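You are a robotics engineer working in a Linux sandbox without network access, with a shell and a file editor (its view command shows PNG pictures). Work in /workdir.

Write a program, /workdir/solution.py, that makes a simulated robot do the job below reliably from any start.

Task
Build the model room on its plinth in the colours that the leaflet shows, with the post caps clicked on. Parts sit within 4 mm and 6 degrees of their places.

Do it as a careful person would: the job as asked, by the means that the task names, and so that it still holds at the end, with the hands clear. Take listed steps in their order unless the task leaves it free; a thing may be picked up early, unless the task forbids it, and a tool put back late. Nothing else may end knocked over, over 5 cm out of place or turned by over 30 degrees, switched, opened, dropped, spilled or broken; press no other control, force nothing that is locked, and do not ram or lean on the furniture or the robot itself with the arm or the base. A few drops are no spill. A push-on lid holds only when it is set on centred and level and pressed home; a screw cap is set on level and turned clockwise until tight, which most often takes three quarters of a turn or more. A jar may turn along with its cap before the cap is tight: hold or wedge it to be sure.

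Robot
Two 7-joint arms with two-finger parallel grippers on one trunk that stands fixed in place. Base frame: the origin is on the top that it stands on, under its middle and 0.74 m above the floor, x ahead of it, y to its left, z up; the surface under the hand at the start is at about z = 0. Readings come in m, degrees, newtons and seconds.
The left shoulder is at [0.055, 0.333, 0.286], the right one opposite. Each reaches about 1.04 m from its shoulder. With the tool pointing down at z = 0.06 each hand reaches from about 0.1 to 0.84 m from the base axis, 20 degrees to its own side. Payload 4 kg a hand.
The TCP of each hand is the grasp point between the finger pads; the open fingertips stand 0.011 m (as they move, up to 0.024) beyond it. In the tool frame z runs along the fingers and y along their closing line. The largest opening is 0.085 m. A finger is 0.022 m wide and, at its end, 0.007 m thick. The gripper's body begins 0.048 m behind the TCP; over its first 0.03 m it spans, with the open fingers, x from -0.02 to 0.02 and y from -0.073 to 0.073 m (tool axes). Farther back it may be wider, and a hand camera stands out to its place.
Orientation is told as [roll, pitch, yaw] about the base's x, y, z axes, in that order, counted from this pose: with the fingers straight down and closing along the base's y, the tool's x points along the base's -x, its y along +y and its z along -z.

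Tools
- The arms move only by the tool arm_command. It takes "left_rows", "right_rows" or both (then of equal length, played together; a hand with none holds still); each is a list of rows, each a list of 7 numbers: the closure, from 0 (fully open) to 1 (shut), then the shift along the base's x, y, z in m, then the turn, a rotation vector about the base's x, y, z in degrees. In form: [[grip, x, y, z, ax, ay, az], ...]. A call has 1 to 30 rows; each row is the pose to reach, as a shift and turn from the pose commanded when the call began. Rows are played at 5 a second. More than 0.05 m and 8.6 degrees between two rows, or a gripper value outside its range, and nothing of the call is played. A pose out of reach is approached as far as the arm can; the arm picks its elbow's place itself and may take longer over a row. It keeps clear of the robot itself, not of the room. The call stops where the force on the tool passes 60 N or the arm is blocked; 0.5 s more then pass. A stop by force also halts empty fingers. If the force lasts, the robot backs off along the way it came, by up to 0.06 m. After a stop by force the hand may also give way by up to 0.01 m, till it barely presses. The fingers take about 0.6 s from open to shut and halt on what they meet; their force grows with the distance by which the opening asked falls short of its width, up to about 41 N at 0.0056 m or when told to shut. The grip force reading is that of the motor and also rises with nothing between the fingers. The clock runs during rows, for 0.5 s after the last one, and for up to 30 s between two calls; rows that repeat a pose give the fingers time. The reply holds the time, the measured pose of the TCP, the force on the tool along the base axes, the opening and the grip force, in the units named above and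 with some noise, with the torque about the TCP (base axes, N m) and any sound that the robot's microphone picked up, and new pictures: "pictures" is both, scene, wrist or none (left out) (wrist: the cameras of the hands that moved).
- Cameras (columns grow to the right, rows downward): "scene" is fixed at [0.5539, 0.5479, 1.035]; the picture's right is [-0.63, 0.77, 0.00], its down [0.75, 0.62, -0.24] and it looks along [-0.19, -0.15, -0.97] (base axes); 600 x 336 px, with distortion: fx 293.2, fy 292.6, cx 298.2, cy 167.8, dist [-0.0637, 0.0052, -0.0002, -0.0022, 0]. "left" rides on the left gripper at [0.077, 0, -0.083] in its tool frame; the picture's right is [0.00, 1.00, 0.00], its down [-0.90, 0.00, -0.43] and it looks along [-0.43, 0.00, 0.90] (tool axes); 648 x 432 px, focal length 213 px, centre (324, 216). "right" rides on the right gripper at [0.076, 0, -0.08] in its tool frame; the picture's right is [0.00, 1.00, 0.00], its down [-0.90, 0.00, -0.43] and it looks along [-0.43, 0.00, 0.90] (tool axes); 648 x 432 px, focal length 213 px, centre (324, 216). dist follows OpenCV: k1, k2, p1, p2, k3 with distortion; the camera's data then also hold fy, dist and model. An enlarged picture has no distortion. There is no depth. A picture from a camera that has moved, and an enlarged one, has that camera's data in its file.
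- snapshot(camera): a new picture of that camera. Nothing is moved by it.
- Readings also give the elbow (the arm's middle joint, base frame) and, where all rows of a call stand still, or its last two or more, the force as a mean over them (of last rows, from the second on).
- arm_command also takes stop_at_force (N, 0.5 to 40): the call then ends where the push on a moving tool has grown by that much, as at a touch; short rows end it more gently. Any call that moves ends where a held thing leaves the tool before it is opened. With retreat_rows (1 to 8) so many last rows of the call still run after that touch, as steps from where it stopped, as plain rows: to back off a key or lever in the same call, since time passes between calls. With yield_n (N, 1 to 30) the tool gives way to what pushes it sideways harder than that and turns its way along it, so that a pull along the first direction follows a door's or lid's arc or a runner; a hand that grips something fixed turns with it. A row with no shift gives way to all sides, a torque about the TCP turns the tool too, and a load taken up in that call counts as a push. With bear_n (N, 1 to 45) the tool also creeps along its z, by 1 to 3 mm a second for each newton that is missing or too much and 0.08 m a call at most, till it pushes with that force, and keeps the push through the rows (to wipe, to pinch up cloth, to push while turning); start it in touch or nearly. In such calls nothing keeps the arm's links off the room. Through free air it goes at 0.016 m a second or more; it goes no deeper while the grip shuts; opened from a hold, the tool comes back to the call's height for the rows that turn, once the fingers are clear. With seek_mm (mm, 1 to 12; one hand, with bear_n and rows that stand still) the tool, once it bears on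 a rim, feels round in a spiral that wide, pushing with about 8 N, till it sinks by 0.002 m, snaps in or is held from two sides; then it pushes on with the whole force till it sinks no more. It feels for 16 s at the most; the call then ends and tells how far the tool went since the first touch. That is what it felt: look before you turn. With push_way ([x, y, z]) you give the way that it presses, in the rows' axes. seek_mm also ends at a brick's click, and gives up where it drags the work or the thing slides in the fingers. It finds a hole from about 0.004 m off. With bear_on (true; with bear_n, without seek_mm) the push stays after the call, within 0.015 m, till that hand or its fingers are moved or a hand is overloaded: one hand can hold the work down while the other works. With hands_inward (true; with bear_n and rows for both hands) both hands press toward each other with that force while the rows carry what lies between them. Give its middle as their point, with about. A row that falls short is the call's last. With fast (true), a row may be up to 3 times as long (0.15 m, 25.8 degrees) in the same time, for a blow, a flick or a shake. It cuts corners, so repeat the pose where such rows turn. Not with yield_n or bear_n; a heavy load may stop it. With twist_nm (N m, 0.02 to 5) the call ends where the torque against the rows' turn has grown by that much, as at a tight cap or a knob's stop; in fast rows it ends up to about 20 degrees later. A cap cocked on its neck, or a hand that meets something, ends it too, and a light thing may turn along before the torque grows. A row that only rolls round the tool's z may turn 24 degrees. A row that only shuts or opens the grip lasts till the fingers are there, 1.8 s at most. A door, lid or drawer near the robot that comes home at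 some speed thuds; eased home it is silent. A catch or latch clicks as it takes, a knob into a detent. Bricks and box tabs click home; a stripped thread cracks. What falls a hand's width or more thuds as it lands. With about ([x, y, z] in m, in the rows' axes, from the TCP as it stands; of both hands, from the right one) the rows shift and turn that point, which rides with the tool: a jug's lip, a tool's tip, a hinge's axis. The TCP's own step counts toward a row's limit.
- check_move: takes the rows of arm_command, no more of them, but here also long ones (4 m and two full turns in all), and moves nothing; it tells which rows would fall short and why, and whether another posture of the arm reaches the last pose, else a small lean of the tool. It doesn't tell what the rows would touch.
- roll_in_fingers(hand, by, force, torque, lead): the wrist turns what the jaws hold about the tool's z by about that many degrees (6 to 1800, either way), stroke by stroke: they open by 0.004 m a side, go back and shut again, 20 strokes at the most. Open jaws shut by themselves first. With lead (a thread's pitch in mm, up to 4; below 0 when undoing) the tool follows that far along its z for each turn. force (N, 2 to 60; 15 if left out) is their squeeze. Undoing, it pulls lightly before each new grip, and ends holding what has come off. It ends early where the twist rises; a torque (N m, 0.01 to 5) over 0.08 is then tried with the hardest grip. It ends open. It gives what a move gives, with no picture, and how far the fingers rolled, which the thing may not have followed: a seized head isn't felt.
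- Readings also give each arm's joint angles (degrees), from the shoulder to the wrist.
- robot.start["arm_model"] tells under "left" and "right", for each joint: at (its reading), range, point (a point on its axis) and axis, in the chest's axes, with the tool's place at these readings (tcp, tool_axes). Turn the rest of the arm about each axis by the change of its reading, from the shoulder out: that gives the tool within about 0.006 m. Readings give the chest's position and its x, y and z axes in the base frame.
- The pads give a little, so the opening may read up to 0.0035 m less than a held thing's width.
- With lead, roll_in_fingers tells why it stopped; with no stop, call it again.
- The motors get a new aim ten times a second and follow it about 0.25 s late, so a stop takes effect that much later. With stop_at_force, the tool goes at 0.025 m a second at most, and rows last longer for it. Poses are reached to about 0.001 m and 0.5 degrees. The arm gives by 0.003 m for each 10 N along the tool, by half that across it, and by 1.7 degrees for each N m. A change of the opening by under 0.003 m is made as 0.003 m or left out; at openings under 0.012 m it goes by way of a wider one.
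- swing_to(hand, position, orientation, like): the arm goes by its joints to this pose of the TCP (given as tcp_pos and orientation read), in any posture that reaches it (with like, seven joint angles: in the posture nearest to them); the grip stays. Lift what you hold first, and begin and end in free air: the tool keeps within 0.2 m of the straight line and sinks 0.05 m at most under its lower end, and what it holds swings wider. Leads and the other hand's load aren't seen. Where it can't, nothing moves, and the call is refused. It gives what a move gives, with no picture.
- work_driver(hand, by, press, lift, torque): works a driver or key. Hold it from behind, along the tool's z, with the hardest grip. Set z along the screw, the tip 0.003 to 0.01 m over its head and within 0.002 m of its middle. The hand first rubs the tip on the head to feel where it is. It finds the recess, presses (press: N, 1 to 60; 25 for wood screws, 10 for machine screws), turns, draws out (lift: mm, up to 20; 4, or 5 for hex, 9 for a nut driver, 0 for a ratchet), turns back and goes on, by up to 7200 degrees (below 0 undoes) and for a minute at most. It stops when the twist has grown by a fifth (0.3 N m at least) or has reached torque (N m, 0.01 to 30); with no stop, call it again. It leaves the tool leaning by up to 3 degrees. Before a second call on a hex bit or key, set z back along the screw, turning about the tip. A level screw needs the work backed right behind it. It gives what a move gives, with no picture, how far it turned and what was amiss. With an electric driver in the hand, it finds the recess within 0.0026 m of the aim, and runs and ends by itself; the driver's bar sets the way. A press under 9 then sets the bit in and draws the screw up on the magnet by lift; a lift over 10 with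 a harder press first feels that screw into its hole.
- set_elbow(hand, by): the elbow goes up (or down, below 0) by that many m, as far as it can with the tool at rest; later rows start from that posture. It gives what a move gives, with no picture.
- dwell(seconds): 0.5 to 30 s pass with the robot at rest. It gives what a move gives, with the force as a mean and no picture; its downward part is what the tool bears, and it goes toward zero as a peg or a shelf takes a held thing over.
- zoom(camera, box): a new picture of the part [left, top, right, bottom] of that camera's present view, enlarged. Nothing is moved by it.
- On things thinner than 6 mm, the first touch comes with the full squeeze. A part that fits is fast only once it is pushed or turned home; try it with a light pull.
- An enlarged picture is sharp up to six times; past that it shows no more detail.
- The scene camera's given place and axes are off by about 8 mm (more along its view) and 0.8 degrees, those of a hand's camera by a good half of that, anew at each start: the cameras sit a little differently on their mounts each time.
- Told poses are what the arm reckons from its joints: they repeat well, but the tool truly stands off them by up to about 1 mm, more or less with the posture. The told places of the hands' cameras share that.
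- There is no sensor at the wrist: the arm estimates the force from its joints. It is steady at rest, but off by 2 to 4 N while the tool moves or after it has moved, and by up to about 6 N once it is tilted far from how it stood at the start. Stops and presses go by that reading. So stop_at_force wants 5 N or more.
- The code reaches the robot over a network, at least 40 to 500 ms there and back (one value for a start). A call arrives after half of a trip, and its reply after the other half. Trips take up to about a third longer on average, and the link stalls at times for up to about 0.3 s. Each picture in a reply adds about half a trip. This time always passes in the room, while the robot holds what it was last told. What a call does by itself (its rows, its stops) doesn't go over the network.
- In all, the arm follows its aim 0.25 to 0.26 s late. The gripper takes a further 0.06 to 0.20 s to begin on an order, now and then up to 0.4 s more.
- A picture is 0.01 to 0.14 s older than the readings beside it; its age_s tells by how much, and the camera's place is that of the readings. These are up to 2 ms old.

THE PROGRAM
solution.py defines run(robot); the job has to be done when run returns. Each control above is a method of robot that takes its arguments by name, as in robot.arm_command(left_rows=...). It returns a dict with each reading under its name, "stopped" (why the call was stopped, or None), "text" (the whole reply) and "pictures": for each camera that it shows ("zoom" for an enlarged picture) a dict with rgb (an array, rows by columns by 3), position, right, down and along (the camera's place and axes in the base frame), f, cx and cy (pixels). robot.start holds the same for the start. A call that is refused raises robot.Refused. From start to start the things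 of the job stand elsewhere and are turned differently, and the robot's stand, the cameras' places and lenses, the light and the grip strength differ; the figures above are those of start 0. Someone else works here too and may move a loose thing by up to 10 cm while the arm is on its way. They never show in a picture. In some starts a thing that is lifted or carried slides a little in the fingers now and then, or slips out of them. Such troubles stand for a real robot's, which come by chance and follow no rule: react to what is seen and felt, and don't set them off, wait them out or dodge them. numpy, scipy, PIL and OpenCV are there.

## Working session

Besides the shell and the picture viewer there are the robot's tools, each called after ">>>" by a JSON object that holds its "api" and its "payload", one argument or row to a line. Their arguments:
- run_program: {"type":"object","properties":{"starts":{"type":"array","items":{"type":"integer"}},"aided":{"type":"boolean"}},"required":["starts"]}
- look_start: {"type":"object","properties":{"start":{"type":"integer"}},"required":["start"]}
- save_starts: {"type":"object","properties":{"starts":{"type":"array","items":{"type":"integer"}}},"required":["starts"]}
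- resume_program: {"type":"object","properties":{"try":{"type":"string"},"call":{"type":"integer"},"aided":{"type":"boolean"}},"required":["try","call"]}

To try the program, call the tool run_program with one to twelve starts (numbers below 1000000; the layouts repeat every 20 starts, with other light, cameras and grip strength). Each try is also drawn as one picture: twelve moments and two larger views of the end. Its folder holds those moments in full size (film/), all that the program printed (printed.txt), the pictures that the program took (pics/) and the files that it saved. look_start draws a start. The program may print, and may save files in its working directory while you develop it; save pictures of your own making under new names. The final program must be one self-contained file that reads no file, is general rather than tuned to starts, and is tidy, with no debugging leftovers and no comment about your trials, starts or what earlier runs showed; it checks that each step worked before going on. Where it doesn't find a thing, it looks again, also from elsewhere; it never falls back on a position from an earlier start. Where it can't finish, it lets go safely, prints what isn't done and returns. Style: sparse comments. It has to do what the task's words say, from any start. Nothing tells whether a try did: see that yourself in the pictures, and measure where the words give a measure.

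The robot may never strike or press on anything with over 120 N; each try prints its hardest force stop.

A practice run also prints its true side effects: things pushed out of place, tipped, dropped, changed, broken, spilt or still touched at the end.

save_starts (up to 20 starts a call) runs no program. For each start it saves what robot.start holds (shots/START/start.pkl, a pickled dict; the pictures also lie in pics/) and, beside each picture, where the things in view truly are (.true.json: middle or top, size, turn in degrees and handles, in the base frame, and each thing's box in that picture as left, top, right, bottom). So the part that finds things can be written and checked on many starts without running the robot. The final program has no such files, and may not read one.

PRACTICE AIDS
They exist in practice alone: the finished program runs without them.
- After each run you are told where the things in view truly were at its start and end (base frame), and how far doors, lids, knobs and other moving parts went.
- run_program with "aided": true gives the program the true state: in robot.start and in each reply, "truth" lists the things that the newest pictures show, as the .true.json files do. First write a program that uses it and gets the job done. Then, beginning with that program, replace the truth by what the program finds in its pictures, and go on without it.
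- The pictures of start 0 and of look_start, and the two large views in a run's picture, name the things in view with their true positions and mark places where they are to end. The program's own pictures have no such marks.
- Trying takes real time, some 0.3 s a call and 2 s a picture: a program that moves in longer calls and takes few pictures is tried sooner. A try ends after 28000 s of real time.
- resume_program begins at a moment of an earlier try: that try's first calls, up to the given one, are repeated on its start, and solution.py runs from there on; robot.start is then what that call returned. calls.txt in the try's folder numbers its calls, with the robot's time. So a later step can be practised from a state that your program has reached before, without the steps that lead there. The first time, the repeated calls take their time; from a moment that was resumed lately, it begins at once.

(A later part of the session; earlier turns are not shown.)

```bash
cd /workdir && cat dev/src/p7_build.py
```

```text
# ---------------------------------------------------------------- building

ASIDES = [frame(np.array([x, y, 0]) * MM) for x, y in ((0, 0), (0, 0), (0, 0.6), (0, -0.6), (0.8, 0), (-0.8, 0))]


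def posts_of(target):
    """The names of the posts that a part at this place of the plinth goes between or onto."""
    return [name for name, shape, T in STEPS if shape is POST and np.linalg.norm((T - target)[:2, 3]) < 0.08]


def entry_height(shape, target):
    """How far over its seat a part first meets what it goes into."""
    if shape is POST:
        return TENON
    return POST_TOP + (shape is CAP) * PEG.size[2] + shape.size[2] / 2 - target[2, 3]


Thing = collections.namedtuple('Thing', 'shape pose')


class Builder(Bench):
    def __init__(self, robot):
        super().__init__(robot)
        self.shunned, self.nudged = [], []
        self.station = self.grasped = self.lost = self.lent = self.released = None
        self.tops = {name: np.r_[T[:2, 3], POST_TOP] for name, shape, T in STEPS if shape is POST}

    def seat(self, shape, target):
        """Where a part ends and where it enters, with the posts standing as they were seen."""
        seat = self.plinth @ target
        entry = shifted(seat, entry_height(shape, target) * Z)
        if shape is not POST:
            tops = [apply(self.plinth, self.tops[name]) for name in posts_of(target)]
            entry[:2, 3] = np.mean(tops, 0)[:2]
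            if shape is CAP:
                seat[:2, 3] = entry[:2, 3]
            else:
                entry[:3, :3] = turn(Z, (heading(tops[1] - tops[0]) - heading(seat[:3, 0]) + 90) % 180 - 90) @ seat[:3, :3]
        return seat, entry

    def best_setting(self, shape, target, tool, width):
        """Cost, flip and height of release for putting a part in its place with the tool at this pose on it."""
        seat = self.seat(shape, target)[0]
        room, best = self.room().around(seat[:3, 3]), (np.inf, None, 0)
        for flip in shape.flips[::2 if shape is CAP else 1]:
            T = seat @ flip @ tool
            if T[2, 2] < -0.6 and abs(T[2, 1]) < 0.2:
                for early in (0, 0.008, 0.016, 0.024, 0.034) if shape.size[0] > 0.1 else (0,):
                    if early / 0.02 < best[0]:
                        cost = room.strain(self.arm, shifted(T, early * Z), width + 8 * MM, rises=(0, 0.015, 0.04, 0.07))
                        best = min(best, (cost + early / 0.02, flip, early), key=lambda option: option[0])
        return best

    def rank(self, fit):
        """Low for a part that is best taken next: well seen, and in the model's way."""
        return np.interp(apart(fit.pose, self.plinth[:3, 3]), (0.1, 0.14, 0.38, 0.6), (-1, 0, 0, 0.8)) - fit.quality

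    def locate(self, shape):
        """A loose part of this shape, freshly seen from close by; one that got lost on the way comes first."""
        for again in range(4):
            tried, fits = [], sorted(self.loose + self.leads, key=self.rank)
            known = [fit for fit in fits if fit.shape is shape or (fit.shape.colour == shape.colour and fit.quality < 0.7)]
            if again and shape.kind in PANELS:
                known += [fit for fit in fits if fit.shape.kind in PANELS and fit.quality > 0.55]
            for place in [self.lost] * (self.lost is not None) + [fit.pose[:3, 3] for fit in known]:
                if len(tried) < 4 and all(np.linalg.norm((place - p)[:2]) > 0.06 for p in tried):
                    tried.append(place)
                    self.inspect(place, LOOKOUT + 0.07 * (again % 2))
                    self.lost = None
                    near = [thing for thing in self.loose
                            if thing.shape is shape and thing.quality > 0.65 and apart(thing.pose, place) < 0.08]
                    if near:
                        return max(near, key=lambda thing: thing.quality - 3 * apart(thing.pose, place))
            if not any(thing.shape is shape and thing.quality > 0.65 for thing in self.loose) or again:
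                self.sweep()
        raise Trouble(f'no {shape.colour} {shape.kind} was found')

    def drag(self, T, shift, force):
        """Presses with the shut fingers at this pose and slides what lies under them."""
        arm = self.arm
        arm.opening = 0.0
        self.travel(shifted(T, 0.018 * Z))
        if arm.touch(shifted(T, -0.008 * Z)):
            arm.move(arm.aim, shifted(arm.aim, shift), step=0.005, bear_n=force, push_way=[0, 0, -1])
        arm.move(shifted(arm.aim, 0.04 * Z), step=0.01)

    def pull_plinth(self):
        """Slides the plinth outward where it stands too near the arm to be worked on."""
        clutter = self.clutter()
        for _ in range(4):
            self.station = self.plinth
            shift, room = choose_shift(self.arm, self.plinth, clutter, self.loose), self.room()
            if np.linalg.norm(shift) < 0.016:
                return
            spots = [self.plinth[:3, 3] + DECK * Z + ahead * unit(shift) for ahead in (0.075, 0.06, 0.04)]
            cost, T = cheapest((cost + 0.3 * i, T) for i, spot in enumerate(spots) for cost, T in [choose_touch(self.arm, room, spot)])
            if cost == np.inf:
                raise Trouble('the plinth is out of reach')
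            self.drag(T, shift, 20)
            self.plinth = shifted(self.plinth, shift)
            self.find_plinth()

    def plinth_strayed(self):
        return gap(self.plinth, self.station)[0] > 0.015

    def pick(self, thing, pose, grip, opening, spread=None):
        """Closes the fingers on a part, after a last look at it."""
        arm, shape = self.arm, thing.shape
        T = pose @ grip.tool
        way = approach(T)
        overlap = (apply(pose, shape.skin) @ way).max() - (apply(T, arm.skin(opening)[0]) @ way).min()
        rise = overlap + 0.012
        arm.opening = opening
        self.travel(shifted(T, rise * way))
        self.shunned.append(T)
        view = self.look(outline(shape, pose, 0.012))
        if spread is None:
            upright = np.abs(pose[2, :3]) > 0.7
            spread = leeway(np.where(upright, 0.5, 4), np.where(upright & (shape is not CAP), 3, 0.3))
        fit = Fit(shape, pose, [view], spread, self.screens(thing) + self.stands + PLINTH.boxes.at(self.plinth), (6, 4) + FINE)
        if fit.count > 15 and (fit.quality < 0.4 or gap(fit.pose, pose)[0] > 2 * spread[:3].max()):
            raise Trouble(f'the {shape.kind} is not where it was')
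        T = fit.pose @ grip.tool
        arm.reach(shifted(T, rise * way))
        if arm.touch(T) and gap(arm.pose, T)[0] > np.clip(overlap - 4 * MM, 2 * MM, 8 * MM):
            arm.move(shifted(arm.aim, rise * way))
            raise Trouble(f'the fingers met something beside the {shape.kind}')
        if abs(arm.grip() - grip.width + 1 * MM) > 3 * MM:
            arm.open(opening)
            arm.move(shifted(arm.aim, rise * way))
            raise Trouble(f'the fingers did not close on the {shape.kind}')
        self.shunned, self.nudged, self.prop = [], [], Boxes()
        self.grasped = inv(arm.pose) @ fit.pose
        self.held = shape, self.grasped

    def meeting(self, roll=0):
        """The helper's pose when a part changes hands: level, and pointing at the working arm's side."""
        side = np.sign(self.arm.shoulder[1])
        return frame((self.arm.shoulder[0] + 0.32, 0.1 * side, 0.28), turn(Y, roll) @ axes(-side * X, side * Y))

    def best_handover(self, shape, tool, width):
        """Cost, helper's pose and helper's grip for passing on a part that is held with the tool at this pose on it."""
        options, width_there = [], shape.size[1] + 0.03
        for roll in range(-135, 136, 45):
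            H = self.meeting(roll)
            hand = Room((finger_boxes(width_there) + palm_boxes(width_there) + self.helper.rigid).at(H))
            for grip in helper_grips(shape) if self.helper.ease(H) > 5 else ():
                T = H @ inv(grip) @ tool
                if T[2, 2] < -0.6:
                    options.append((hand.strain(self.arm, T, width + 0.016), H, grip))
        return cheapest(options)

    def hand_over(self):
        """Passes the part to the helper, which turns it upright."""
        arm, helper, shape = self.arm, self.helper, self.held[0]
        cost, H, grip = (*self.best_handover(shape, inv(self.held[1]), arm.width), None)[:3]
        if cost == np.inf:
            raise Trouble(f'the {shape.kind} cannot be passed on')
        self.travel(H @ inv(grip) @ inv(self.held[1]))
        helper.opening = shape.size[1] + 0.03
        self.travel(H @ frame(-0.1 * Z), helper)
        self.measure_hold([self.look(outline(shape, arm.pose @ self.held[1], 0.014))])
        H = arm.pose @ self.held[1] @ grip
        helper.reach(H @ frame(-0.04 * Z))
        helper.feel(H, 7)
        if abs(helper.grip() - shape.size[1] + 1 * MM) > 3 * MM:
            helper.open(WIDE_OPEN / 2 + 0.01)
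            raise Trouble(f'the other hand did not get the {shape.kind}')
        self.lent, self.held = (shape, inv(helper.pose) @ arm.pose @ self.held[1]), None
        arm.open(arm.width + 0.014)
        arm.reach(shifted(arm.aim, 0.08 * approach(arm.aim)), step=0.02)

    def take_back(self, target):
        helper, (shape, hold) = self.helper, self.lent
        helper.reach(self.meeting())
        self.other_hand = helper.front() + helper.rigid.at(helper.pose)
        thing = Thing(shape, helper.pose @ hold)
        plan = self.plan_grip(thing, lambda grip: self.best_setting(shape, target, grip.tool, grip.width)[0])
        if not plan:
            raise Trouble(f'the {shape.kind} cannot be taken back')
        self.pick(thing, *plan[1:], leeway((4, 2, 6), (1, 4, 2)) if shape is not POST else leeway((4, 2, 6), (1, 4, 1)))
        helper.open(helper.width + 0.02)

    def withdraw_helper(self):
        helper = self.helper
        self.lent, self.other_hand = None, Boxes()
        if helper.aim[2, 2] > -0.5:
            helper.open(helper.width + 0.02)
            helper.move(helper.aim @ frame(-0.09 * Z), step=0.02)
        self.park(helper)

    def best_rest(self, tool, width):
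        """Cost and tool pose for setting a cap down on the plinth's floor: nearly upright, or else squarely on its side."""
        room, options = self.room().around(self.plinth[:3, 3]), []
        cap, fingers = apply(inv(tool), CAP.skin), self.arm.skin(width)[0]
        for yaw, pitch, spot in itertools.product(range(0, 360, 30), range(-66, 67, 4), (0.015, 0.04)):
            R = tool_down(yaw, pitch)
            tilt = angle(R @ tool[2, :3], Z)
            if tilt < 32 or 85 < tilt < 91:
                place = apply(self.plinth, np.array([spot, -spot, DECK])) - R @ inv(tool)[:3, 3] * (1, 1, 0)
                height = max(0.5 * MM - (cap @ R[2]).min(), 2 * MM - (fingers @ R[2]).min())
                options.append(((tilt / 20) ** 2 if tilt < 32 else 9, frame(place + height * Z, R)))
        best = np.inf, None
        for cost, T in sorted(options, key=lambda option: option[0]):
            if cost < best[0]:
                best = cheapest([best, (cost + room.strain(self.arm, T, width + 8 * MM), T)])
        return best

    def set_down(self):
        arm = self.arm
        cost, T = self.best_rest(inv(self.held[1]), arm.width)
        if cost == np.inf:
            raise Trouble('the cap cannot be set down')
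        self.travel(shifted(T, 0.02 * Z))
        arm.feel(T, 7)
        self.lost = (arm.pose @ self.held[1])[:3, 3]
        self.let_go()

    def measure_hold(self, views, height=None):
        """Finds how the part sits in the fingers now; it may have slid, rolled or swivelled. A touch tells its height."""
        shape, tool = self.held[0], self.arm.pose
        pose, closing = tool @ self.grasped, np.abs(self.grasped[1, :3]) > 0.7
        if height is not None:
            pose[2, 3] = height
        upright, pads = np.abs(pose[2, :3]) > 0.7, self.arm.tip() - 0.011 * tool[:3, 2]
        slack = 0.7 if shape.kind in GROOVED else 1.5
        spread = leeway(np.where(closing, 1, np.where(upright, 2 * slack if height is None else 0.3, slack)), np.where(closing, 4, 0.4))
        rolls, doubt = ((0, -4, 4), 25) if shape is CAP else ((0,), 6)
        fits, depth = [], (apply(pose, shape.skin) - self.arm.tip())[:, 2].max() / MM
        for slides, swivels, enough in (((0, 4, 8, 13), (0, -5, 5, -12, 12), 0.65),
                                        ((0, 8, 16), (0, -10, 10, -22, 22, -32, 32, -44, 44), 0.42),
                                        (np.arange(depth, 16, -5), (0, -5, 5, -12, 12), 0.65)):
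            for slid, swivel, rolled in itertools.product(slides if height is None else (0,), swivels, rolls):
                start = turned(shifted(pose, (rolled * np.cross(Z, tool[:3, 1]) - slid * Z) * MM), turn(tool[:3, 1], swivel), pads)
                fits.append(Fit(shape, start, views, spread, self.structure() + self.other_hand, (4,) + FINE,
                                pivot=apply(inv(start), pads)))
            fit = max(fits, key=lambda fit: fit.match - np.dot(gap(fit.pose, pose), (doubt, 0.004)))
            if fit.match > (0.8 if shape.kind in PANELS else enough):
                self.held = shape, inv(tool) @ fit.pose
                return fit
        raise Askew(f'the {shape.kind} has shifted too far in the fingers')

    def measure_pegs(self, names, views, held=Boxes()):
        """Finds the tops of the posts, which may lean in their sockets."""
        for name in names:
            guess = self.plinth @ frame(self.tops[name])
            fit = Fit(PEG, guess, views, leeway((2, 2, 0.1), 0.01), self.screens(name) + held, (4,) + FINE)
            if fit.score > 0.55 and fit.count > 20:
                self.tops[name] = apply(inv(self.plinth), fit.pose[:3, 3])

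    def measure_all(self, target, detail, height=None):
        """Looks at the held part and its place together; False if the plinth is not where it was."""
        shape, hold = self.held
        whole = np.vstack([outline(shape, self.arm.pose @ hold, 0.014), outline(PLINTH, self.plinth, 0)])
        views = [self.look(whole), self.look(detail)]
        self.measure_hold(views, height)
        held = shape.boxes.at(self.arm.pose @ self.held[1]).grown(0.5 * MM)
        if not self.track_plinth(views, held=held):
            return False
        if shape is not POST:
            self.measure_pegs(posts_of(target), views, held)
        return True

    def tool_poses(self, target, flip):
        """The tool with the held part at its seat and at its entry."""
        return [T @ flip @ inv(self.held[1]) for T in self.seat(self.held[0], target)]

    def hover(self, target, flip):
        """Where the held part waits to go in: a panel or rail with the wooden floor behind its far end, to show it well."""
        entry, shape = self.tool_poses(target, flip)[1], self.held[0]
        if shape.kind not in GROOVED:
            return shifted(entry, (0.028 if shape is CAP else 0.02) * Z)
        inward, ahead = self.plinth[:3, :3] @ unit(target[:3, 3] * (-1, -1, 0)), unit(entry[:3, 0] * (1, 1, 0))
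< truncated lines 276-332 >
        self.arm.reach(shifted(entry, 0.016 * Z))
        heights = np.r_[0.019, np.arange(0.008, -0.012, -0.003)]
        return not self.arm.sink([shifted(seat, height * Z) for height in heights]) and self.arm.pose[2, 3] < seat[2, 3] + 5 * MM

    def let_go(self):
        arm = self.arm
        arm.open(arm.width + 9 * MM)
        self.held = None
        arm.move(shifted(arm.aim, 0.045 * approach(arm.aim)), step=0.015)

    def put(self, target):
        """Lowers the held part into its place and lets go; tells whether it was let go before it was home."""
        arm, shape = self.arm, self.held[0]
        for aside in ASIDES:
            cost, flip, early = self.best_setting(shape, target, inv(self.held[1]), arm.width)
            if cost == np.inf:
                raise Trouble(f'the hand has no room to put the {shape.kind} in')
            self.line_up(target, flip)
            flip = flip @ aside
            if self.plant(target, flip) if shape is POST else (
                    self.set_on(target, flip) if shape is CAP else self.slide_in(target, flip, early)):
                self.let_go()
                return early > 0
            arm.move(shifted(arm.aim, (self.tool_poses(target, flip)[1][2, 3] + 0.02 - arm.aim[2, 3]) * Z), step=0.008)
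        raise Askew(f'the {shape.kind} would not go in')

    def survey(self):
        """Views of the model from three sides."""
        region = np.vstack([outline(PLINTH, shifted(self.plinth, z * Z), 0) for z in (0, 0.16)])
        views = self.circle(self.plinth[:3, 3], region)
        if not self.track_plinth(views):
            self.find_plinth()
            views = self.circle(self.plinth[:3, 3], None)
        return views

    def find_in_place(self, name, shape, target, views):
        """The part's pose on the plinth, if it is at its place or straight over it."""
        seat, screens = self.plinth @ target, self.screens(name) + PLINTH.boxes.at(self.plinth)
        if shape is CAP:
            heights = (0, 0.005)
        else:
            heights = (0, 0.008) if shape is POST else np.arange(0, 0.05, 0.008)
        fits = [Fit(shape, shifted(seat, h * Z), views, leeway((2, 2, 4), 3), screens, (5,) + FINE) for h in heights]
        fit = max(fits, key=lambda fit: fit.quality - 3 * gap(fit.pose, seat)[0])
        pose = inv(self.plinth) @ fit.pose
        off, tilt = np.linalg.norm((pose - target)[:2, 3]), angle(pose[:3, 2], Z)
        if fit.quality > 0.55 and off < (6 if shape is CAP else 3) * MM and tilt < 12:
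            return pose
        if shape is POST:
            peg = Fit(PEG, self.plinth @ frame(self.tops[name]), views, leeway((2, 2, 1), 0.01), screens, (4,) + FINE)
            if peg.score > 0.7 and peg.count > 30 and abs(peg.pose[2, 3] - POST_TOP) < 2 * MM:
                return target
        return None

    def press_home(self, shape, target, pose):
        """Pushes a part down with the shut fingers; tells how much too high it is then."""
        arm = self.arm
        home, top = (apply(self.plinth @ T, shape.size / 2 * Z) for T in (target, pose))
        cost, T = choose_touch(arm, self.room().around(home), home)
        if cost == np.inf:
            raise Trouble(f'the hand has no room to press the {shape.kind} home')
        T = shifted(T, (top - home) * (1, 1, 0))
        arm.opening = 0.0
        self.travel(shifted(T, (top[2] - home[2] + 0.014) * Z))
        if not arm.touch(shifted(T, -0.007 * Z)):
            raise Trouble(f'the fingers did not meet the {shape.kind}')
        if shape is CAP and arm.tip()[2] - home[2] > 5 * MM:
            return arm.tip()[2] - home[2]
        return arm.press(50 if shape is CAP else 12, home) - home[2]

    def plan_grip(self, thing, *purposes):
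        """A grip for the first purpose that has one; if need be, one that leaves it to touch to find what is in the way."""
        for tray_height, purpose in itertools.product((TRAY, BARE_TRAY, 0.0), purposes):
            room = self.room(thing, wary=tray_height > 0).around(thing.pose[:3, 3], tray_height)
            plan = choose_grip(self.arm, room, thing.shape, thing.pose, purpose, self.shunned)
            if plan:
                return plan
        return None

    def note_prop(self, thing):
        """A panel that leans steeply has something behind its upper edge, whether or not that was seen."""
        pose, (length, thickness, height) = thing.pose, thing.shape.size
        up, points = pose[:3, 2] * np.sign(pose[2, 2]), apply(pose, thing.shape.skin)
        if thing.shape.kind in PANELS and 0.35 < up[2] < 0.94 and abs(pose[2, 0]) < 0.3 and pose[2, 3] > 0.03:
            if self.room(thing, wary=False).boxes.distance(points[points[:, 2] > pose[2, 3]]).min() > 4 * MM:
                top = pose[:3, 3] + height / 2 * up
                self.prop = Boxes((0, thickness, 0), (length / 2, thickness / 2, top[2] + 8 * MM)).at(
                    frame(top * (1, 1, 0), turn(Z, heading(up) - 90)))

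    def slide(self, points, shift, room):
        """Drags a part that lies flat; False where the hand has no room for that."""
        top = np.r_[points.mean(0)[:2], points[:, 2].max()] + 2 * MM * unit(shift)
        for above in (-1 * MM, 6 * MM):  # if they can, the fingertips bear on this part alone
            cost, T = choose_touch(self.arm, room, top, above)
            if cost < np.inf:
                self.drag(T, shift, 7)
                return True
        return False

    def shove(self, points, shift, room):
        """Pushes a part from behind; False where the hand has no room for that."""
        arm, way, middle = self.arm, unit(shift), points.mean(0)
        cost, T = choose_touch(arm, room, middle + (((points - middle) @ way).min() - 0.021) * way, 0)
        if cost == np.inf:
            return False
        fingers, over = apply(T, arm.skin(0)[0]), (points[:, 2].max() - middle[2] + 0.012) * Z
        lead = (points @ way).min() - (fingers[fingers[:, 2] < middle[2] + 0.015] @ way).max()
        arm.opening = 0.0
        self.travel(shifted(T, over))
        if not arm.touch(T):
            arm.feel(shifted(T, lead * way + shift), 12)
            arm.move(shifted(arm.aim, -8 * MM * way))
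        arm.move(shifted(arm.aim, over), step=0.01)
        return True

    def nudge(self, thing, purpose):
        """Moves a lying part, or a panel lengthwise, to where the hand can take it; False where there is no such move."""
        points, room = apply(thing.pose, thing.shape.skin), self.room(thing, wary=False).around(thing.pose[:3, 3], 0.0)
        lying, options = np.ptp(points[:, 2]) < 0.03, []
        for cost, shift in nudges(thing, room.boxes):
            if lying or (thing.shape.kind in PANELS and abs(unit(shift) @ thing.pose[:3, 0]) > 0.9):
                plan = choose_grip(self.arm, room, thing.shape, shifted(thing.pose, shift), purpose, ())
                if plan:
                    options.append((plan[0] + cost + 4 * sum(angle(shift, tried) < 45 for tried in self.nudged), shift))
        for _, shift in sorted(options, key=lambda option: option[0]):
            on_the_way = Room(sum(((room.boxes + TRUNK).at(frame(-share * shift)) for share in (0, 0.6, 1.2)), Boxes()))
            if (self.slide if lying else self.shove)(points, shift, on_the_way):
                self.nudged.append(shift)
                self.lost, self.shunned = thing.pose[:3, 3] + shift, []
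                return True
        return False

    def take_up(self, shape, target):
        """Lifts a loose part: so that it can go straight to its place, or else so that it can be turned."""
        def straight(grip):
            return self.best_setting(shape, target, grip.tool, grip.width)[0]

        def turning(grip):
            return (self.best_rest(grip.tool, grip.width) if shape is CAP else self.best_handover(shape, grip.tool, grip.width))[0]

        def either(grip):
            return min(straight(grip), turning(grip) + 2)

        first = self.locate(shape)
        self.note_prop(first)
        others = [thing for thing in self.loose if thing.shape is shape and thing is not first and thing.quality > 0.9]
        for thing in [first] + sorted(others, key=self.rank):
            plan = self.plan_grip(thing, straight, turning)
            if plan:
                break
        if not plan or len(self.shunned) > 4:
            if any(self.nudge(hemmed, either) for hemmed in [first] + others if hemmed.quality > 0.8):
                raise Trouble(f'the {shape.kind} had to be slid clear first')
        if not plan:
            raise Trouble(f'the hand has no room to take the {shape.kind}')
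        self.pick(thing, *plan[1:])
        self.loose.remove(thing)
        self.arm.move(shifted(self.arm.aim, 0.028 * Z), step=0.01)

    def fetch(self, shape, target):
        """Ends with a part in the hand, held so that it can be put in its place."""
        for _ in range(4):
            if self.helper.holding:
                self.take_back(target)
                self.withdraw_helper()
            if not self.held:
                if self.plinth_strayed():
                    self.sweep()
                    self.pull_plinth()
                self.take_up(shape, target)
            if self.best_setting(shape, target, inv(self.held[1]), self.arm.width)[0] < np.inf:
                return
            if self.plinth_strayed():
                raise Askew(f'the plinth has moved to where the {shape.kind} cannot go in')
            self.set_down() if shape is CAP else self.hand_over()
        raise Trouble(f'the {shape.kind} could not be turned')

    def settle(self, name, shape, target, early):
        """Checks a part that was let go, and pushes it home where it needs that."""
        views = self.survey()
        pose = self.find_in_place(name, shape, target, views)
        if pose is None:
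            self.released = None
            raise Trouble(f'the {shape.kind} is not in its place')
        if shape is CAP or (shape is not POST and (early or pose[2, 3] - target[2, 3] > 1.5 * MM)):
            proud = self.press_home(shape, target, pose)
            if shape is CAP and proud < 2.5 * MM and not self.link.clicks:
                self.press_home(shape, target, target)
            if proud > 2.5 * MM and not (shape is CAP and self.link.clicks):
                self.released = None
                raise Trouble(f'the {shape.kind} does not go home')
        self.built[name] = shape, target
        if shape is not CAP:
            self.measure_pegs([post for post in self.tops if post in self.built], views)

    def do(self, name, shape, target):
        if self.released is None:
            self.fetch(shape, target)
            self.link.clicks = 0
            self.released = self.put(target)
            self.lost = apply(self.plinth, target[:3, 3])
        self.settle(name, shape, target, self.released)
        self.released = self.lost = None

    def put_aside(self, arm):
        """Lays what the hand holds on a bare patch of table."""
        spots = level_grid(self.plinth[:3, 3], 0.46, 0.02, 0).reshape(-1, 3)
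        spots = np.array([p for p in spots if 0.27 < self.arm.radius(p) < 0.62 and 0.27 < arm.radius(p) < 0.7
                          and min(other.radius(p) for other in (self.arm, self.helper) if other is not arm) > 0.42])
        space = np.minimum(cKDTree(self.clutter()).query(spots)[0], PLINTH.boxes.at(self.plinth).distance(spots))
        spot = spots[np.argmax(np.minimum(space, 0.13) - 0.05 * np.linalg.norm(spots - arm.aim[:3, 3], axis=1))]
        T = frame(spot + 0.03 * Z, tool_down(arm.azimuth(spot) + 180))
        self.travel(shifted(T, 0.29 * Z), arm)
        arm.reach(shifted(T, 0.14 * Z), step=0.012)
        arm.sink([shifted(T, height * Z) for height in np.arange(0.135, 0, -0.004)])
        arm.open(WIDE_OPEN)
        self.held, self.lent, self.lost, self.other_hand = None, None, spot, Boxes()
        arm.reach(shifted(T, 0.2 * Z))

    def recover(self, afresh):
        """After a trouble: notes where a dropped part may be and lifts the hands clear; afresh, it empties them too."""
        arm, helper = self.arm, self.helper
        if self.held and not arm.holding:
            self.lost, self.held = arm.pose[:3, 3], None
        if self.lent and not helper.holding and not self.held:
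            self.lost = helper.pose[:3, 3]
        if self.held or not helper.holding:
            self.withdraw_helper()
        if not self.held:
            arm.open(arm.width + 9 * MM)
        arm.move(shifted(arm.aim, np.clip(LOOKOUT - arm.aim[2, 3], 0.03 * (arm.aim[2, 3] < 0.36), 1) * Z), step=0.02)
        if afresh and helper.holding:
            self.park(arm)
            self.put_aside(helper)
            self.park(helper)
        elif afresh and self.held:
            self.put_aside(arm)
        if afresh and any(apart(thing.pose, self.plinth[:3, 3]) < 0.14 for thing in self.loose):
            self.inspect(self.plinth[:3, 3])

    def persist(self, name, step, attempts):
        """Tries a step until it works; False if it never does."""
        trouble = None
        for attempt in range(attempts):
            try:
                if trouble:
                    self.recover(isinstance(trouble, Askew) or attempt % 3 == 0)
                step()
                return True
            except Trouble as fresh:
                trouble = fresh
                print(f'{name}: {trouble}')
        return False

    def check(self):
        """Looks the model over, rights caps that lean, and forgets what is not in its place."""
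        for last in (False, False, True):
            views = self.survey()
            poses = {name: self.find_in_place(name, shape, target, views) if shape.kind in ('wall', 'cap') else target
                     for name, (shape, target) in self.built.items()}
            leaning = [name for name, pose in poses.items()
                       if pose is not None and self.built[name][0] is CAP and gap(pose, self.built[name][1])[0] > 3 * MM]
            if last or not leaning:
                self.built = {name: part for name, part in self.built.items() if poses[name] is not None}
                return
            for name in leaning:
                self.press_home(*self.built[name], poses[name])

    def leave(self):
        if self.held or self.helper.holding:
            self.recover(True)
        for arm in (self.helper, self.arm):
            self.park(arm)


def run(robot):
    job = Builder(robot)
    if job.persist('looking round', job.set_up, 3):
        job.persist('plinth', job.pull_plinth, 2)
        for step in STEPS:
            if not job.persist(step[0], functools.partial(job.do, *step), 16):
                break
        job.persist('last check', job.check, 2)
    job.persist('hands', job.leave, 3)
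    missing = [name for name, _, _ in STEPS if name not in job.built]
    print('Not done: ' + ', '.join(missing) if missing else 'The model room is built.')
```

```bash
cd /workdir && sed -n 272,335p dev/src/p7_build.py; cat dev/src/p4_arm.py
```

```text
        entry, shape = self.tool_poses(target, flip)[1], self.held[0]
        if shape.kind not in GROOVED:
            return shifted(entry, (0.028 if shape is CAP else 0.02) * Z)
        inward, ahead = self.plinth[:3, :3] @ unit(target[:3, 3] * (-1, -1, 0)), unit(entry[:3, 0] * (1, 1, 0))
        sight = (entry @ (self.held[1] - self.arm.camera.mount))[:3, 3] + shape.size[0] / 2 * ahead
        back = np.clip(0.016 - POST_TOP * (sight @ ahead) / sight[2], 0, 0.04)
        options = [shifted(entry, 0.028 * Z + share * (0.045 * inward - back * ahead)) for share in (1, 0.67, 0)]
        return max(options, key=lambda T: self.arm.ease(T) > 2)

    def line_up(self, target, flip):
        """Holds the part ready to go in, going by pictures that show both it and its entry."""
        arm, shape = self.arm, self.held[0]
        for _ in range(6):
            self.travel(self.hover(target, flip))
            seen = np.vstack([outline(shape, T, 0.014) for T in (arm.pose @ self.held[1], self.seat(shape, target)[1])])
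            if shape.kind in GROOVED:
                ahead = (seen - arm.pose[:3, 3]) @ unit(arm.pose[:3, 0] * (1, 1, 0))
                seen = seen[ahead > np.median(ahead)]
            if not self.measure_all(target, seen):
                self.find_plinth()
                continue
            distance, degrees = gap(self.hover(target, flip), arm.pose)
            if distance < 8 * MM and degrees < 2.5:
                return
        raise Trouble(f'the {shape.kind} could not be lined up')

    def plant(self, target, flip):
        """Stands the post beside its socket, where it can be measured best, and feels it in from there."""
        arm = self.arm
        entry = self.tool_poses(target, flip)[1]
        beside = shifted(entry, -4 * MM * unit(entry[:3, 0] * (1, 1, 0)))
        arm.reach(shifted(beside, 0.014 * Z))
        if not arm.touch(shifted(beside, -0.03 * Z)):
            return False
        rim = (self.seat(POST, target)[1] @ flip @ inv(self.grasped))[2, 3]
        if arm.pose[2, 3] > rim - 5 * MM:
            rim, foot = arm.pose[2, 3], self.plinth @ shifted(target, (DECK + 0.01 - target[2, 3]) * Z)
            if not self.measure_all(target, outline(CAP, foot, 0.012), target[2, 3] + TENON):
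                return False
            entry = self.tool_poses(target, flip)[1]
            if gap(entry, arm.aim)[1] > 9:
                return False
            arm.move(shifted(arm.aim, 0.009 * Z), shifted(entry, 0.006 * Z), shifted(entry, 0.002 * Z), step=0.004)
        arm.seek()
        return rim - arm.pose[2, 3] > 0.009

    def slide_in(self, target, flip, early):
        """Lowers a panel or rail down the grooves; False if it catches."""
        seat, entry = self.tool_poses(target, flip)
        total = entry[2, 3] - seat[2, 3]
        depths = np.r_[-0.016, -0.011, 0.005, 0.011, 0.017, np.arange(0.032, total - early - 0.01, 0.02)]
        depths = np.r_[depths, total - (early or np.arange(0.006, -0.012, -0.004))]
        poses = [blend(entry, seat, np.clip(depth / total, 0, 1)) for depth in depths]
        poses = [shifted(T, (entry[2, 3] - depth - T[2, 3]) * Z) for T, depth in zip(poses, depths)]
        self.arm.reach(poses[0])
        self.arm.sink(poses[1:])
        return self.arm.pose[2, 3] - seat[2, 3] < early + 0.014

    def set_on(self, target, flip):
        """Lowers a cap onto its peg; False if it stands on top of the peg or meets nothing."""
        seat, entry = self.tool_poses(target, flip)
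        self.arm.reach(shifted(entry, 0.016 * Z))
        heights = np.r_[0.019, np.arange(0.008, -0.012, -0.003)]
        return not self.arm.sink([shifted(seat, height * Z) for height in heights]) and self.arm.pose[2, 3] < seat[2, 3] + 5 * MM


# ---------------------------------------------------------------- the arms

class Link:
    """The robot with its latest readings."""

    def __init__(self, robot):
        self.robot, self.now, self.clicks = robot, dict(robot.start), 0

    def call(self, tool, **arguments):
        try:
            reply = getattr(self.robot, tool)(**arguments)
        except self.robot.Refused as refusal:
            raise Trouble(f'{tool} was refused: {refusal}') from refusal
        if 'left_tcp_pos' in reply:
            self.now = reply
        self.clicks += any(sound in str(reply.get('heard')) for sound in ('snap', 'click'))
        return reply


def split_pose(R):
    """Tool axes as a lean (a rotation vector) and a yaw."""
    lean = swing(-Z, R[:, 2])
    return rotvec(lean), heading(lean.T @ R @ DOWN @ X)


def join_pose(lean, yaw):
    return turn(lean, np.linalg.norm(lean)) @ tool_down(yaw)


# In degrees: the bends of elbow and wrist, the last joint, and what is left before the wrist would bend backward.
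Posture = collections.namedtuple('Posture', 'bend flex roll unflipped elbow')


class Arm:
    def __init__(self, link, side):
        self.link, self.side, self.mirror = link, side, 1 if side == 'left' else -1
        start = link.robot.start
        model = start['arm_model'][side]
        joints = np.array(model['point']) + start['chest position']
        self.shoulder = np.array([*joints[0, :2], joints[1, 2]])
        self.upper, self.fore = np.linalg.norm(joints[3] - joints[1]), np.linalg.norm(joints[5] - joints[3])
        self.wrist = np.linalg.norm(np.array(model['tcp']) - model['point'][5])
        self.aim, self.settled, self.stuck = self.pose, 1, False
        self.opening, self.holding = WIDE_OPEN, False
        self.camera = Camera(start['pictures'][side], self.pose)
        self.rigid = wrist_boxes() + CAMERA_HOUSING.at(self.camera.mount)
        self.rigid_skin = self.rigid.skin(14 * MM)
        self.skins = {}

    def reading(self, name):
        return np.array(self.link.now[f'{self.side}_{name}'], float)

    @property
    def pose(self):
        R = Rotation.from_euler('xyz', self.reading('orientation'), degrees=True).as_matrix()
        return frame(self.reading('tcp_pos'), R @ DOWN)

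    @property
    def width(self):
        return float(self.reading('grip_width'))

    def front(self):
        """The fingers and the palm as they stand."""
        return (finger_boxes(self.width) + palm_boxes(self.width)).at(self.pose)

    def skin(self, opening):
        """Points on the fingers, and on the rest of the hand."""
        key = round(opening / MM)
        if key not in self.skins:
            self.skins[key] = (finger_boxes(key * MM).skin(4.5 * MM),
                               np.vstack([palm_boxes(key * MM).skin(10 * MM), self.rigid_skin]))
        return self.skins[key]

    def radius(self, p):
        return np.linalg.norm((p - self.shoulder)[:2])

    def azimuth(self, p):
        return heading(p - self.shoulder)

    def posture(self, T):
        """The arm with the tool at this pose and the elbow up."""
        tool = T[:3, 2]
        reach = T[:3, 3] - self.wrist * tool - self.shoulder
        d = np.linalg.norm(reach)
        bend = np.degrees(np.arccos(np.clip((d * d - self.upper ** 2 - self.fore ** 2) / (2 * self.upper * self.fore), -1, 1)))
        rise = np.arccos(np.clip((d * d + self.upper ** 2 - self.fore ** 2) / (2 * d * self.upper), -1, 1))
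        hinge = unit(np.cross(Z, reach))
        elbow = self.upper * (np.cos(rise) * reach + np.sin(rise) * np.cross(reach, hinge)) / d
        forearm = unit(reach - elbow)
        flexing = np.cross(forearm, tool)
        axis = unit(flexing + 0.25 * hinge)
        roll = np.degrees(np.arctan2(-axis @ T[:3, 0], -axis @ T[:3, 1]))
        unflipped = 6 + np.degrees(flexing @ hinge + np.linalg.norm(np.cross(flexing, hinge)))
        return Posture(bend, angle(forearm, tool), roll, unflipped, self.shoulder + elbow)

    def ease(self, T):
        """Degrees left to the nearest joint limit; below 0 the pose is out of reach."""
        bend, flex, roll, unflipped, _ = self.posture(T)
        return min(2 * (141.5 - bend), bend - 18, 112 - flex, 163 - abs(roll), unflipped)

    def rows(self, poses):
        closure = 1.0 if self.holding else 1 - self.opening / WIDE_OPEN
        return [[float(v) for v in (closure, *(T[:3, 3] - self.aim[:3, 3]), *rotvec(T[:3, :3] @ self.aim[:3, :3].T))]
                for T in poses]

    def line(self, goals, step=0.04):
        return [T for a, b in zip([self.aim, *goals], goals) for T in steps(a, b, step)]

    def play(self, poses, **options):
        """Plays the poses; False where the arm was stopped."""
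        while poses:
            count = 30
            for i, T in enumerate(poses[:30]):
                if gap(self.aim, T)[1] > 165:
                    count = i
                    break
            batch, poses, begun = poses[:count], poses[count:], self.aim
            reply = self.link.call('arm_command', **{f'{self.side}_rows': self.rows(batch)}, pictures='none', **options)
            self.track(reply, begun, batch, 'bear_n' in options)
            if self.holding and (self.width < 3 * MM or 'left the tool' in str(reply['stopped'])):
                self.holding, self.opening = False, self.width
                raise Dropped('the part slipped out of the fingers')
            if reply['stopped'] or (poses and np.any(np.greater(gap(self.aim, poses[0]), (0.049, 8.5)))):
                return False
        return True

    def track(self, reply, begun, batch, pressing):
        """Keeps an estimate of the commanded pose, which the rows count from."""
        pose = self.pose
        if "row's line" in str(reply['stopped']):
            along = [blend(a, b, t) for a, b in zip([begun] + batch, batch) for t in np.linspace(0, 1, 21)]
            self.aim, self.settled = min(along, key=lambda T: np.linalg.norm(T[:3, 3] - pose[:3, 3])), 1
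        elif reply['stopped'] or pressing or np.any(np.greater(gap(pose, batch[-1]), (4 * MM, 2))):
            self.aim, self.settled = pose, 0
        elif np.linalg.norm(self.reading('wrist_force')) > 5.5:
            self.aim = batch[-1]
        else:
            self.settled += 1
            self.aim = blend(batch[-1], pose, max(0.25, 1 / self.settled))

    def move(self, *goals, step=0.04, **options):
        return self.play(self.line(goals, step), **options)

    def reach(self, *goals, step=0.04, **options):
        """Moves and makes sure that the hand got there."""
        if not self.move(*goals, step=step, **options) or np.any(np.greater(gap(self.pose, goals[-1]), (5 * MM, 3))):
            raise Trouble(f'the {self.side} hand did not get where it was sent')

    def feel(self, goal, force, step=0.004):
        """Moves slowly; False where it meets something first."""
        return self.move(goal, step=step, stop_at_force=force)

    def touch(self, goal):
        """Goes on to the goal; True where it comes to bear on something first. A stop may be false, so it is tested."""
        way = unit(goal[:3, 3] - self.aim[:3, 3])
        for _ in range(5):
            self.feel(goal, 7)
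            stopped = self.pose
            if (goal - stopped)[:3, 3] @ way < 2 * MM:
                return False
            self.move(shifted(self.aim, 2 * MM * way))
            if (self.pose - stopped)[:3, 3] @ way < 1.2 * MM:
                break
        return True

    def sink(self, goals):
        """Goes down by way of the goals; False once the hand lags, which shows a touch sooner than the force does."""
        lag = 0.0
        for i, goal in enumerate(goals):
            height, asked = self.pose[2, 3], self.aim[2, 3] - goal[2, 3]
            free = self.feel(goal, 9)
            lag += (i > 0) * (asked - height + self.pose[2, 3])
            if not free or lag > 1.3 * MM:
                return False
        return True

    def seek(self):
        self.play([self.aim] * 2, bear_n=12, seek_mm=3, push_way=[0, 0, -1])

    def tip(self):
        return apply(self.pose, fingertip(self.width) * Z)

    def press(self, force, over):
        """Pushes down from a touch, up to that force or a click, with the fingertips kept over a point.

        The arm gives sideways under load, so each step steers it back. Returns how high the fingertips stood at the end.
        """
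        start, clicks = shifted(self.aim, (over - self.tip()) * (1, 1, 0)), self.link.clicks
        for _ in range(24):
            aside = np.clip(0.7 * (over - self.tip()), -MM, MM) + self.aim[:3, 3] - start[:3, 3]
            goal = shifted(start, np.r_[np.clip(aside[:2], -8 * MM, 8 * MM), self.aim[2, 3] - start[2, 3] - 2.5 * MM])
            if not self.play([goal]):
                break
            self.aim = goal
            if self.link.clicks > clicks or self.reading('wrist_force')[2] > force:
                break
        height = self.tip()[2]
        self.move(start, shifted(start, 0.025 * Z), step=0.008)
        return height

    def open(self, opening):
        if self.holding or abs(opening - self.opening) > 2 * MM:
            self.opening, self.holding = min(opening, WIDE_OPEN), False
            self.play([self.aim])

    def grip(self):
        self.opening = 0.0
        self.play([self.aim])
        self.holding = self.width > 3 * MM
        return self.width

    def route(self, start, goal, winding):
        """A straight way that keeps off the arm's own column and the trunk, with the yaw wound the given way."""
        (lean0, yaw0), (lean1, yaw1) = split_pose(start[:3, :3]), split_pose(goal[:3, :3])
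        twist = wrap(yaw1 - yaw0)
        twist -= winding * 360 * np.sign(twist)
        n = int(np.ceil(max(gap(start, goal)[0] / 0.036, np.hypot(twist, np.linalg.norm(lean1 - lean0)) / 7.6, 1)))
        poses = []
        for t in np.arange(1, n + 1) / n:
            p = start[:3, 3] + t * (goal[:3, 3] - start[:3, 3])
            for axis, radius in ((self.shoulder, 0.27), (np.zeros(3), 0.15)):
                p = kept_off(p, axis, min(apart(start, axis), apart(goal, axis), radius))
            poses.append(frame(p, join_pose(lean0 + t * (lean1 - lean0), yaw0 + t * twist)))
        return poses

    def winding(self, start, goal):
        """0 or 1: the way round that keeps the last joint off its stop."""
        joint = self.reading('joint angles')[6] * self.mirror
        first = self.posture(start).roll
        if abs(first) > 120 and abs(joint) > 100 and gap(start, self.aim)[1] < 30 and first * joint < 0:
            first -= 360 * np.sign(first)
        ends = []
        for winding in (0, 1):
            rolls = [first] + [self.posture(T).roll for T in self.route(start, goal, winding)[::-3][::-1]]
            ends.append(abs(np.unwrap(rolls, period=360)[-1]))
        return int(ends[1] < ends[0])

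    def sag(self):
        return self.posture(self.pose).elbow[2] - self.reading('elbow')[2]

    def twisted(self):
        """Near its own column the arm may drift into a posture that runs a joint against its stop."""
        joints = self.reading('joint angles')
        flipped = joints[1] < -20 and abs(joints[0] * self.mirror + self.azimuth(self.aim[:3, 3])) > 90
        return self.stuck or flipped or abs(joints[0]) > 150 or self.sag() > 0.12

    def untwist(self):
        """Swings back to the usual posture, high up and with the upper arm upright, where the hand hardly has to move."""
        self.stuck = False
        self.move(shifted(self.aim, max(0.0, 0.35 - self.aim[2, 3]) * Z))
        for out in (np.clip(self.azimuth(self.aim[:3, 3]), -15, 15), 35 * self.mirror):
            wrist = self.shoulder + 0.305 * bearing(out) + 0.375 * Z
            goal = frame(wrist + self.wrist * self.aim[:3, 2], self.aim[:3, :3])
            roll = self.posture(goal).roll
            goal = turned(goal, turn(Z, roll - np.clip(roll, -120, 120)), wrist)
            self.move(*self.route(self.aim, goal, self.winding(self.aim, goal)))
            bend, flex, roll = self.posture(goal)[:3]
            with contextlib.suppress(Trouble):
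                self.link.call('swing_to', hand=self.side, position=goal[:3, 3].tolist(),
                               orientation=Rotation.from_matrix(goal[:3, :3] @ DOWN).as_euler('xyz', degrees=True).tolist(),
                               like=np.array([-out * self.mirror, 0, 0, bend, 0, flex, roll * self.mirror]).tolist())
                self.aim, self.settled = self.pose, 0
                return

    def raise_elbow(self):
        if self.sag() > 0.05:
            self.link.call('set_elbow', hand=self.side, by=float(self.sag()))
            self.settled = 0
```

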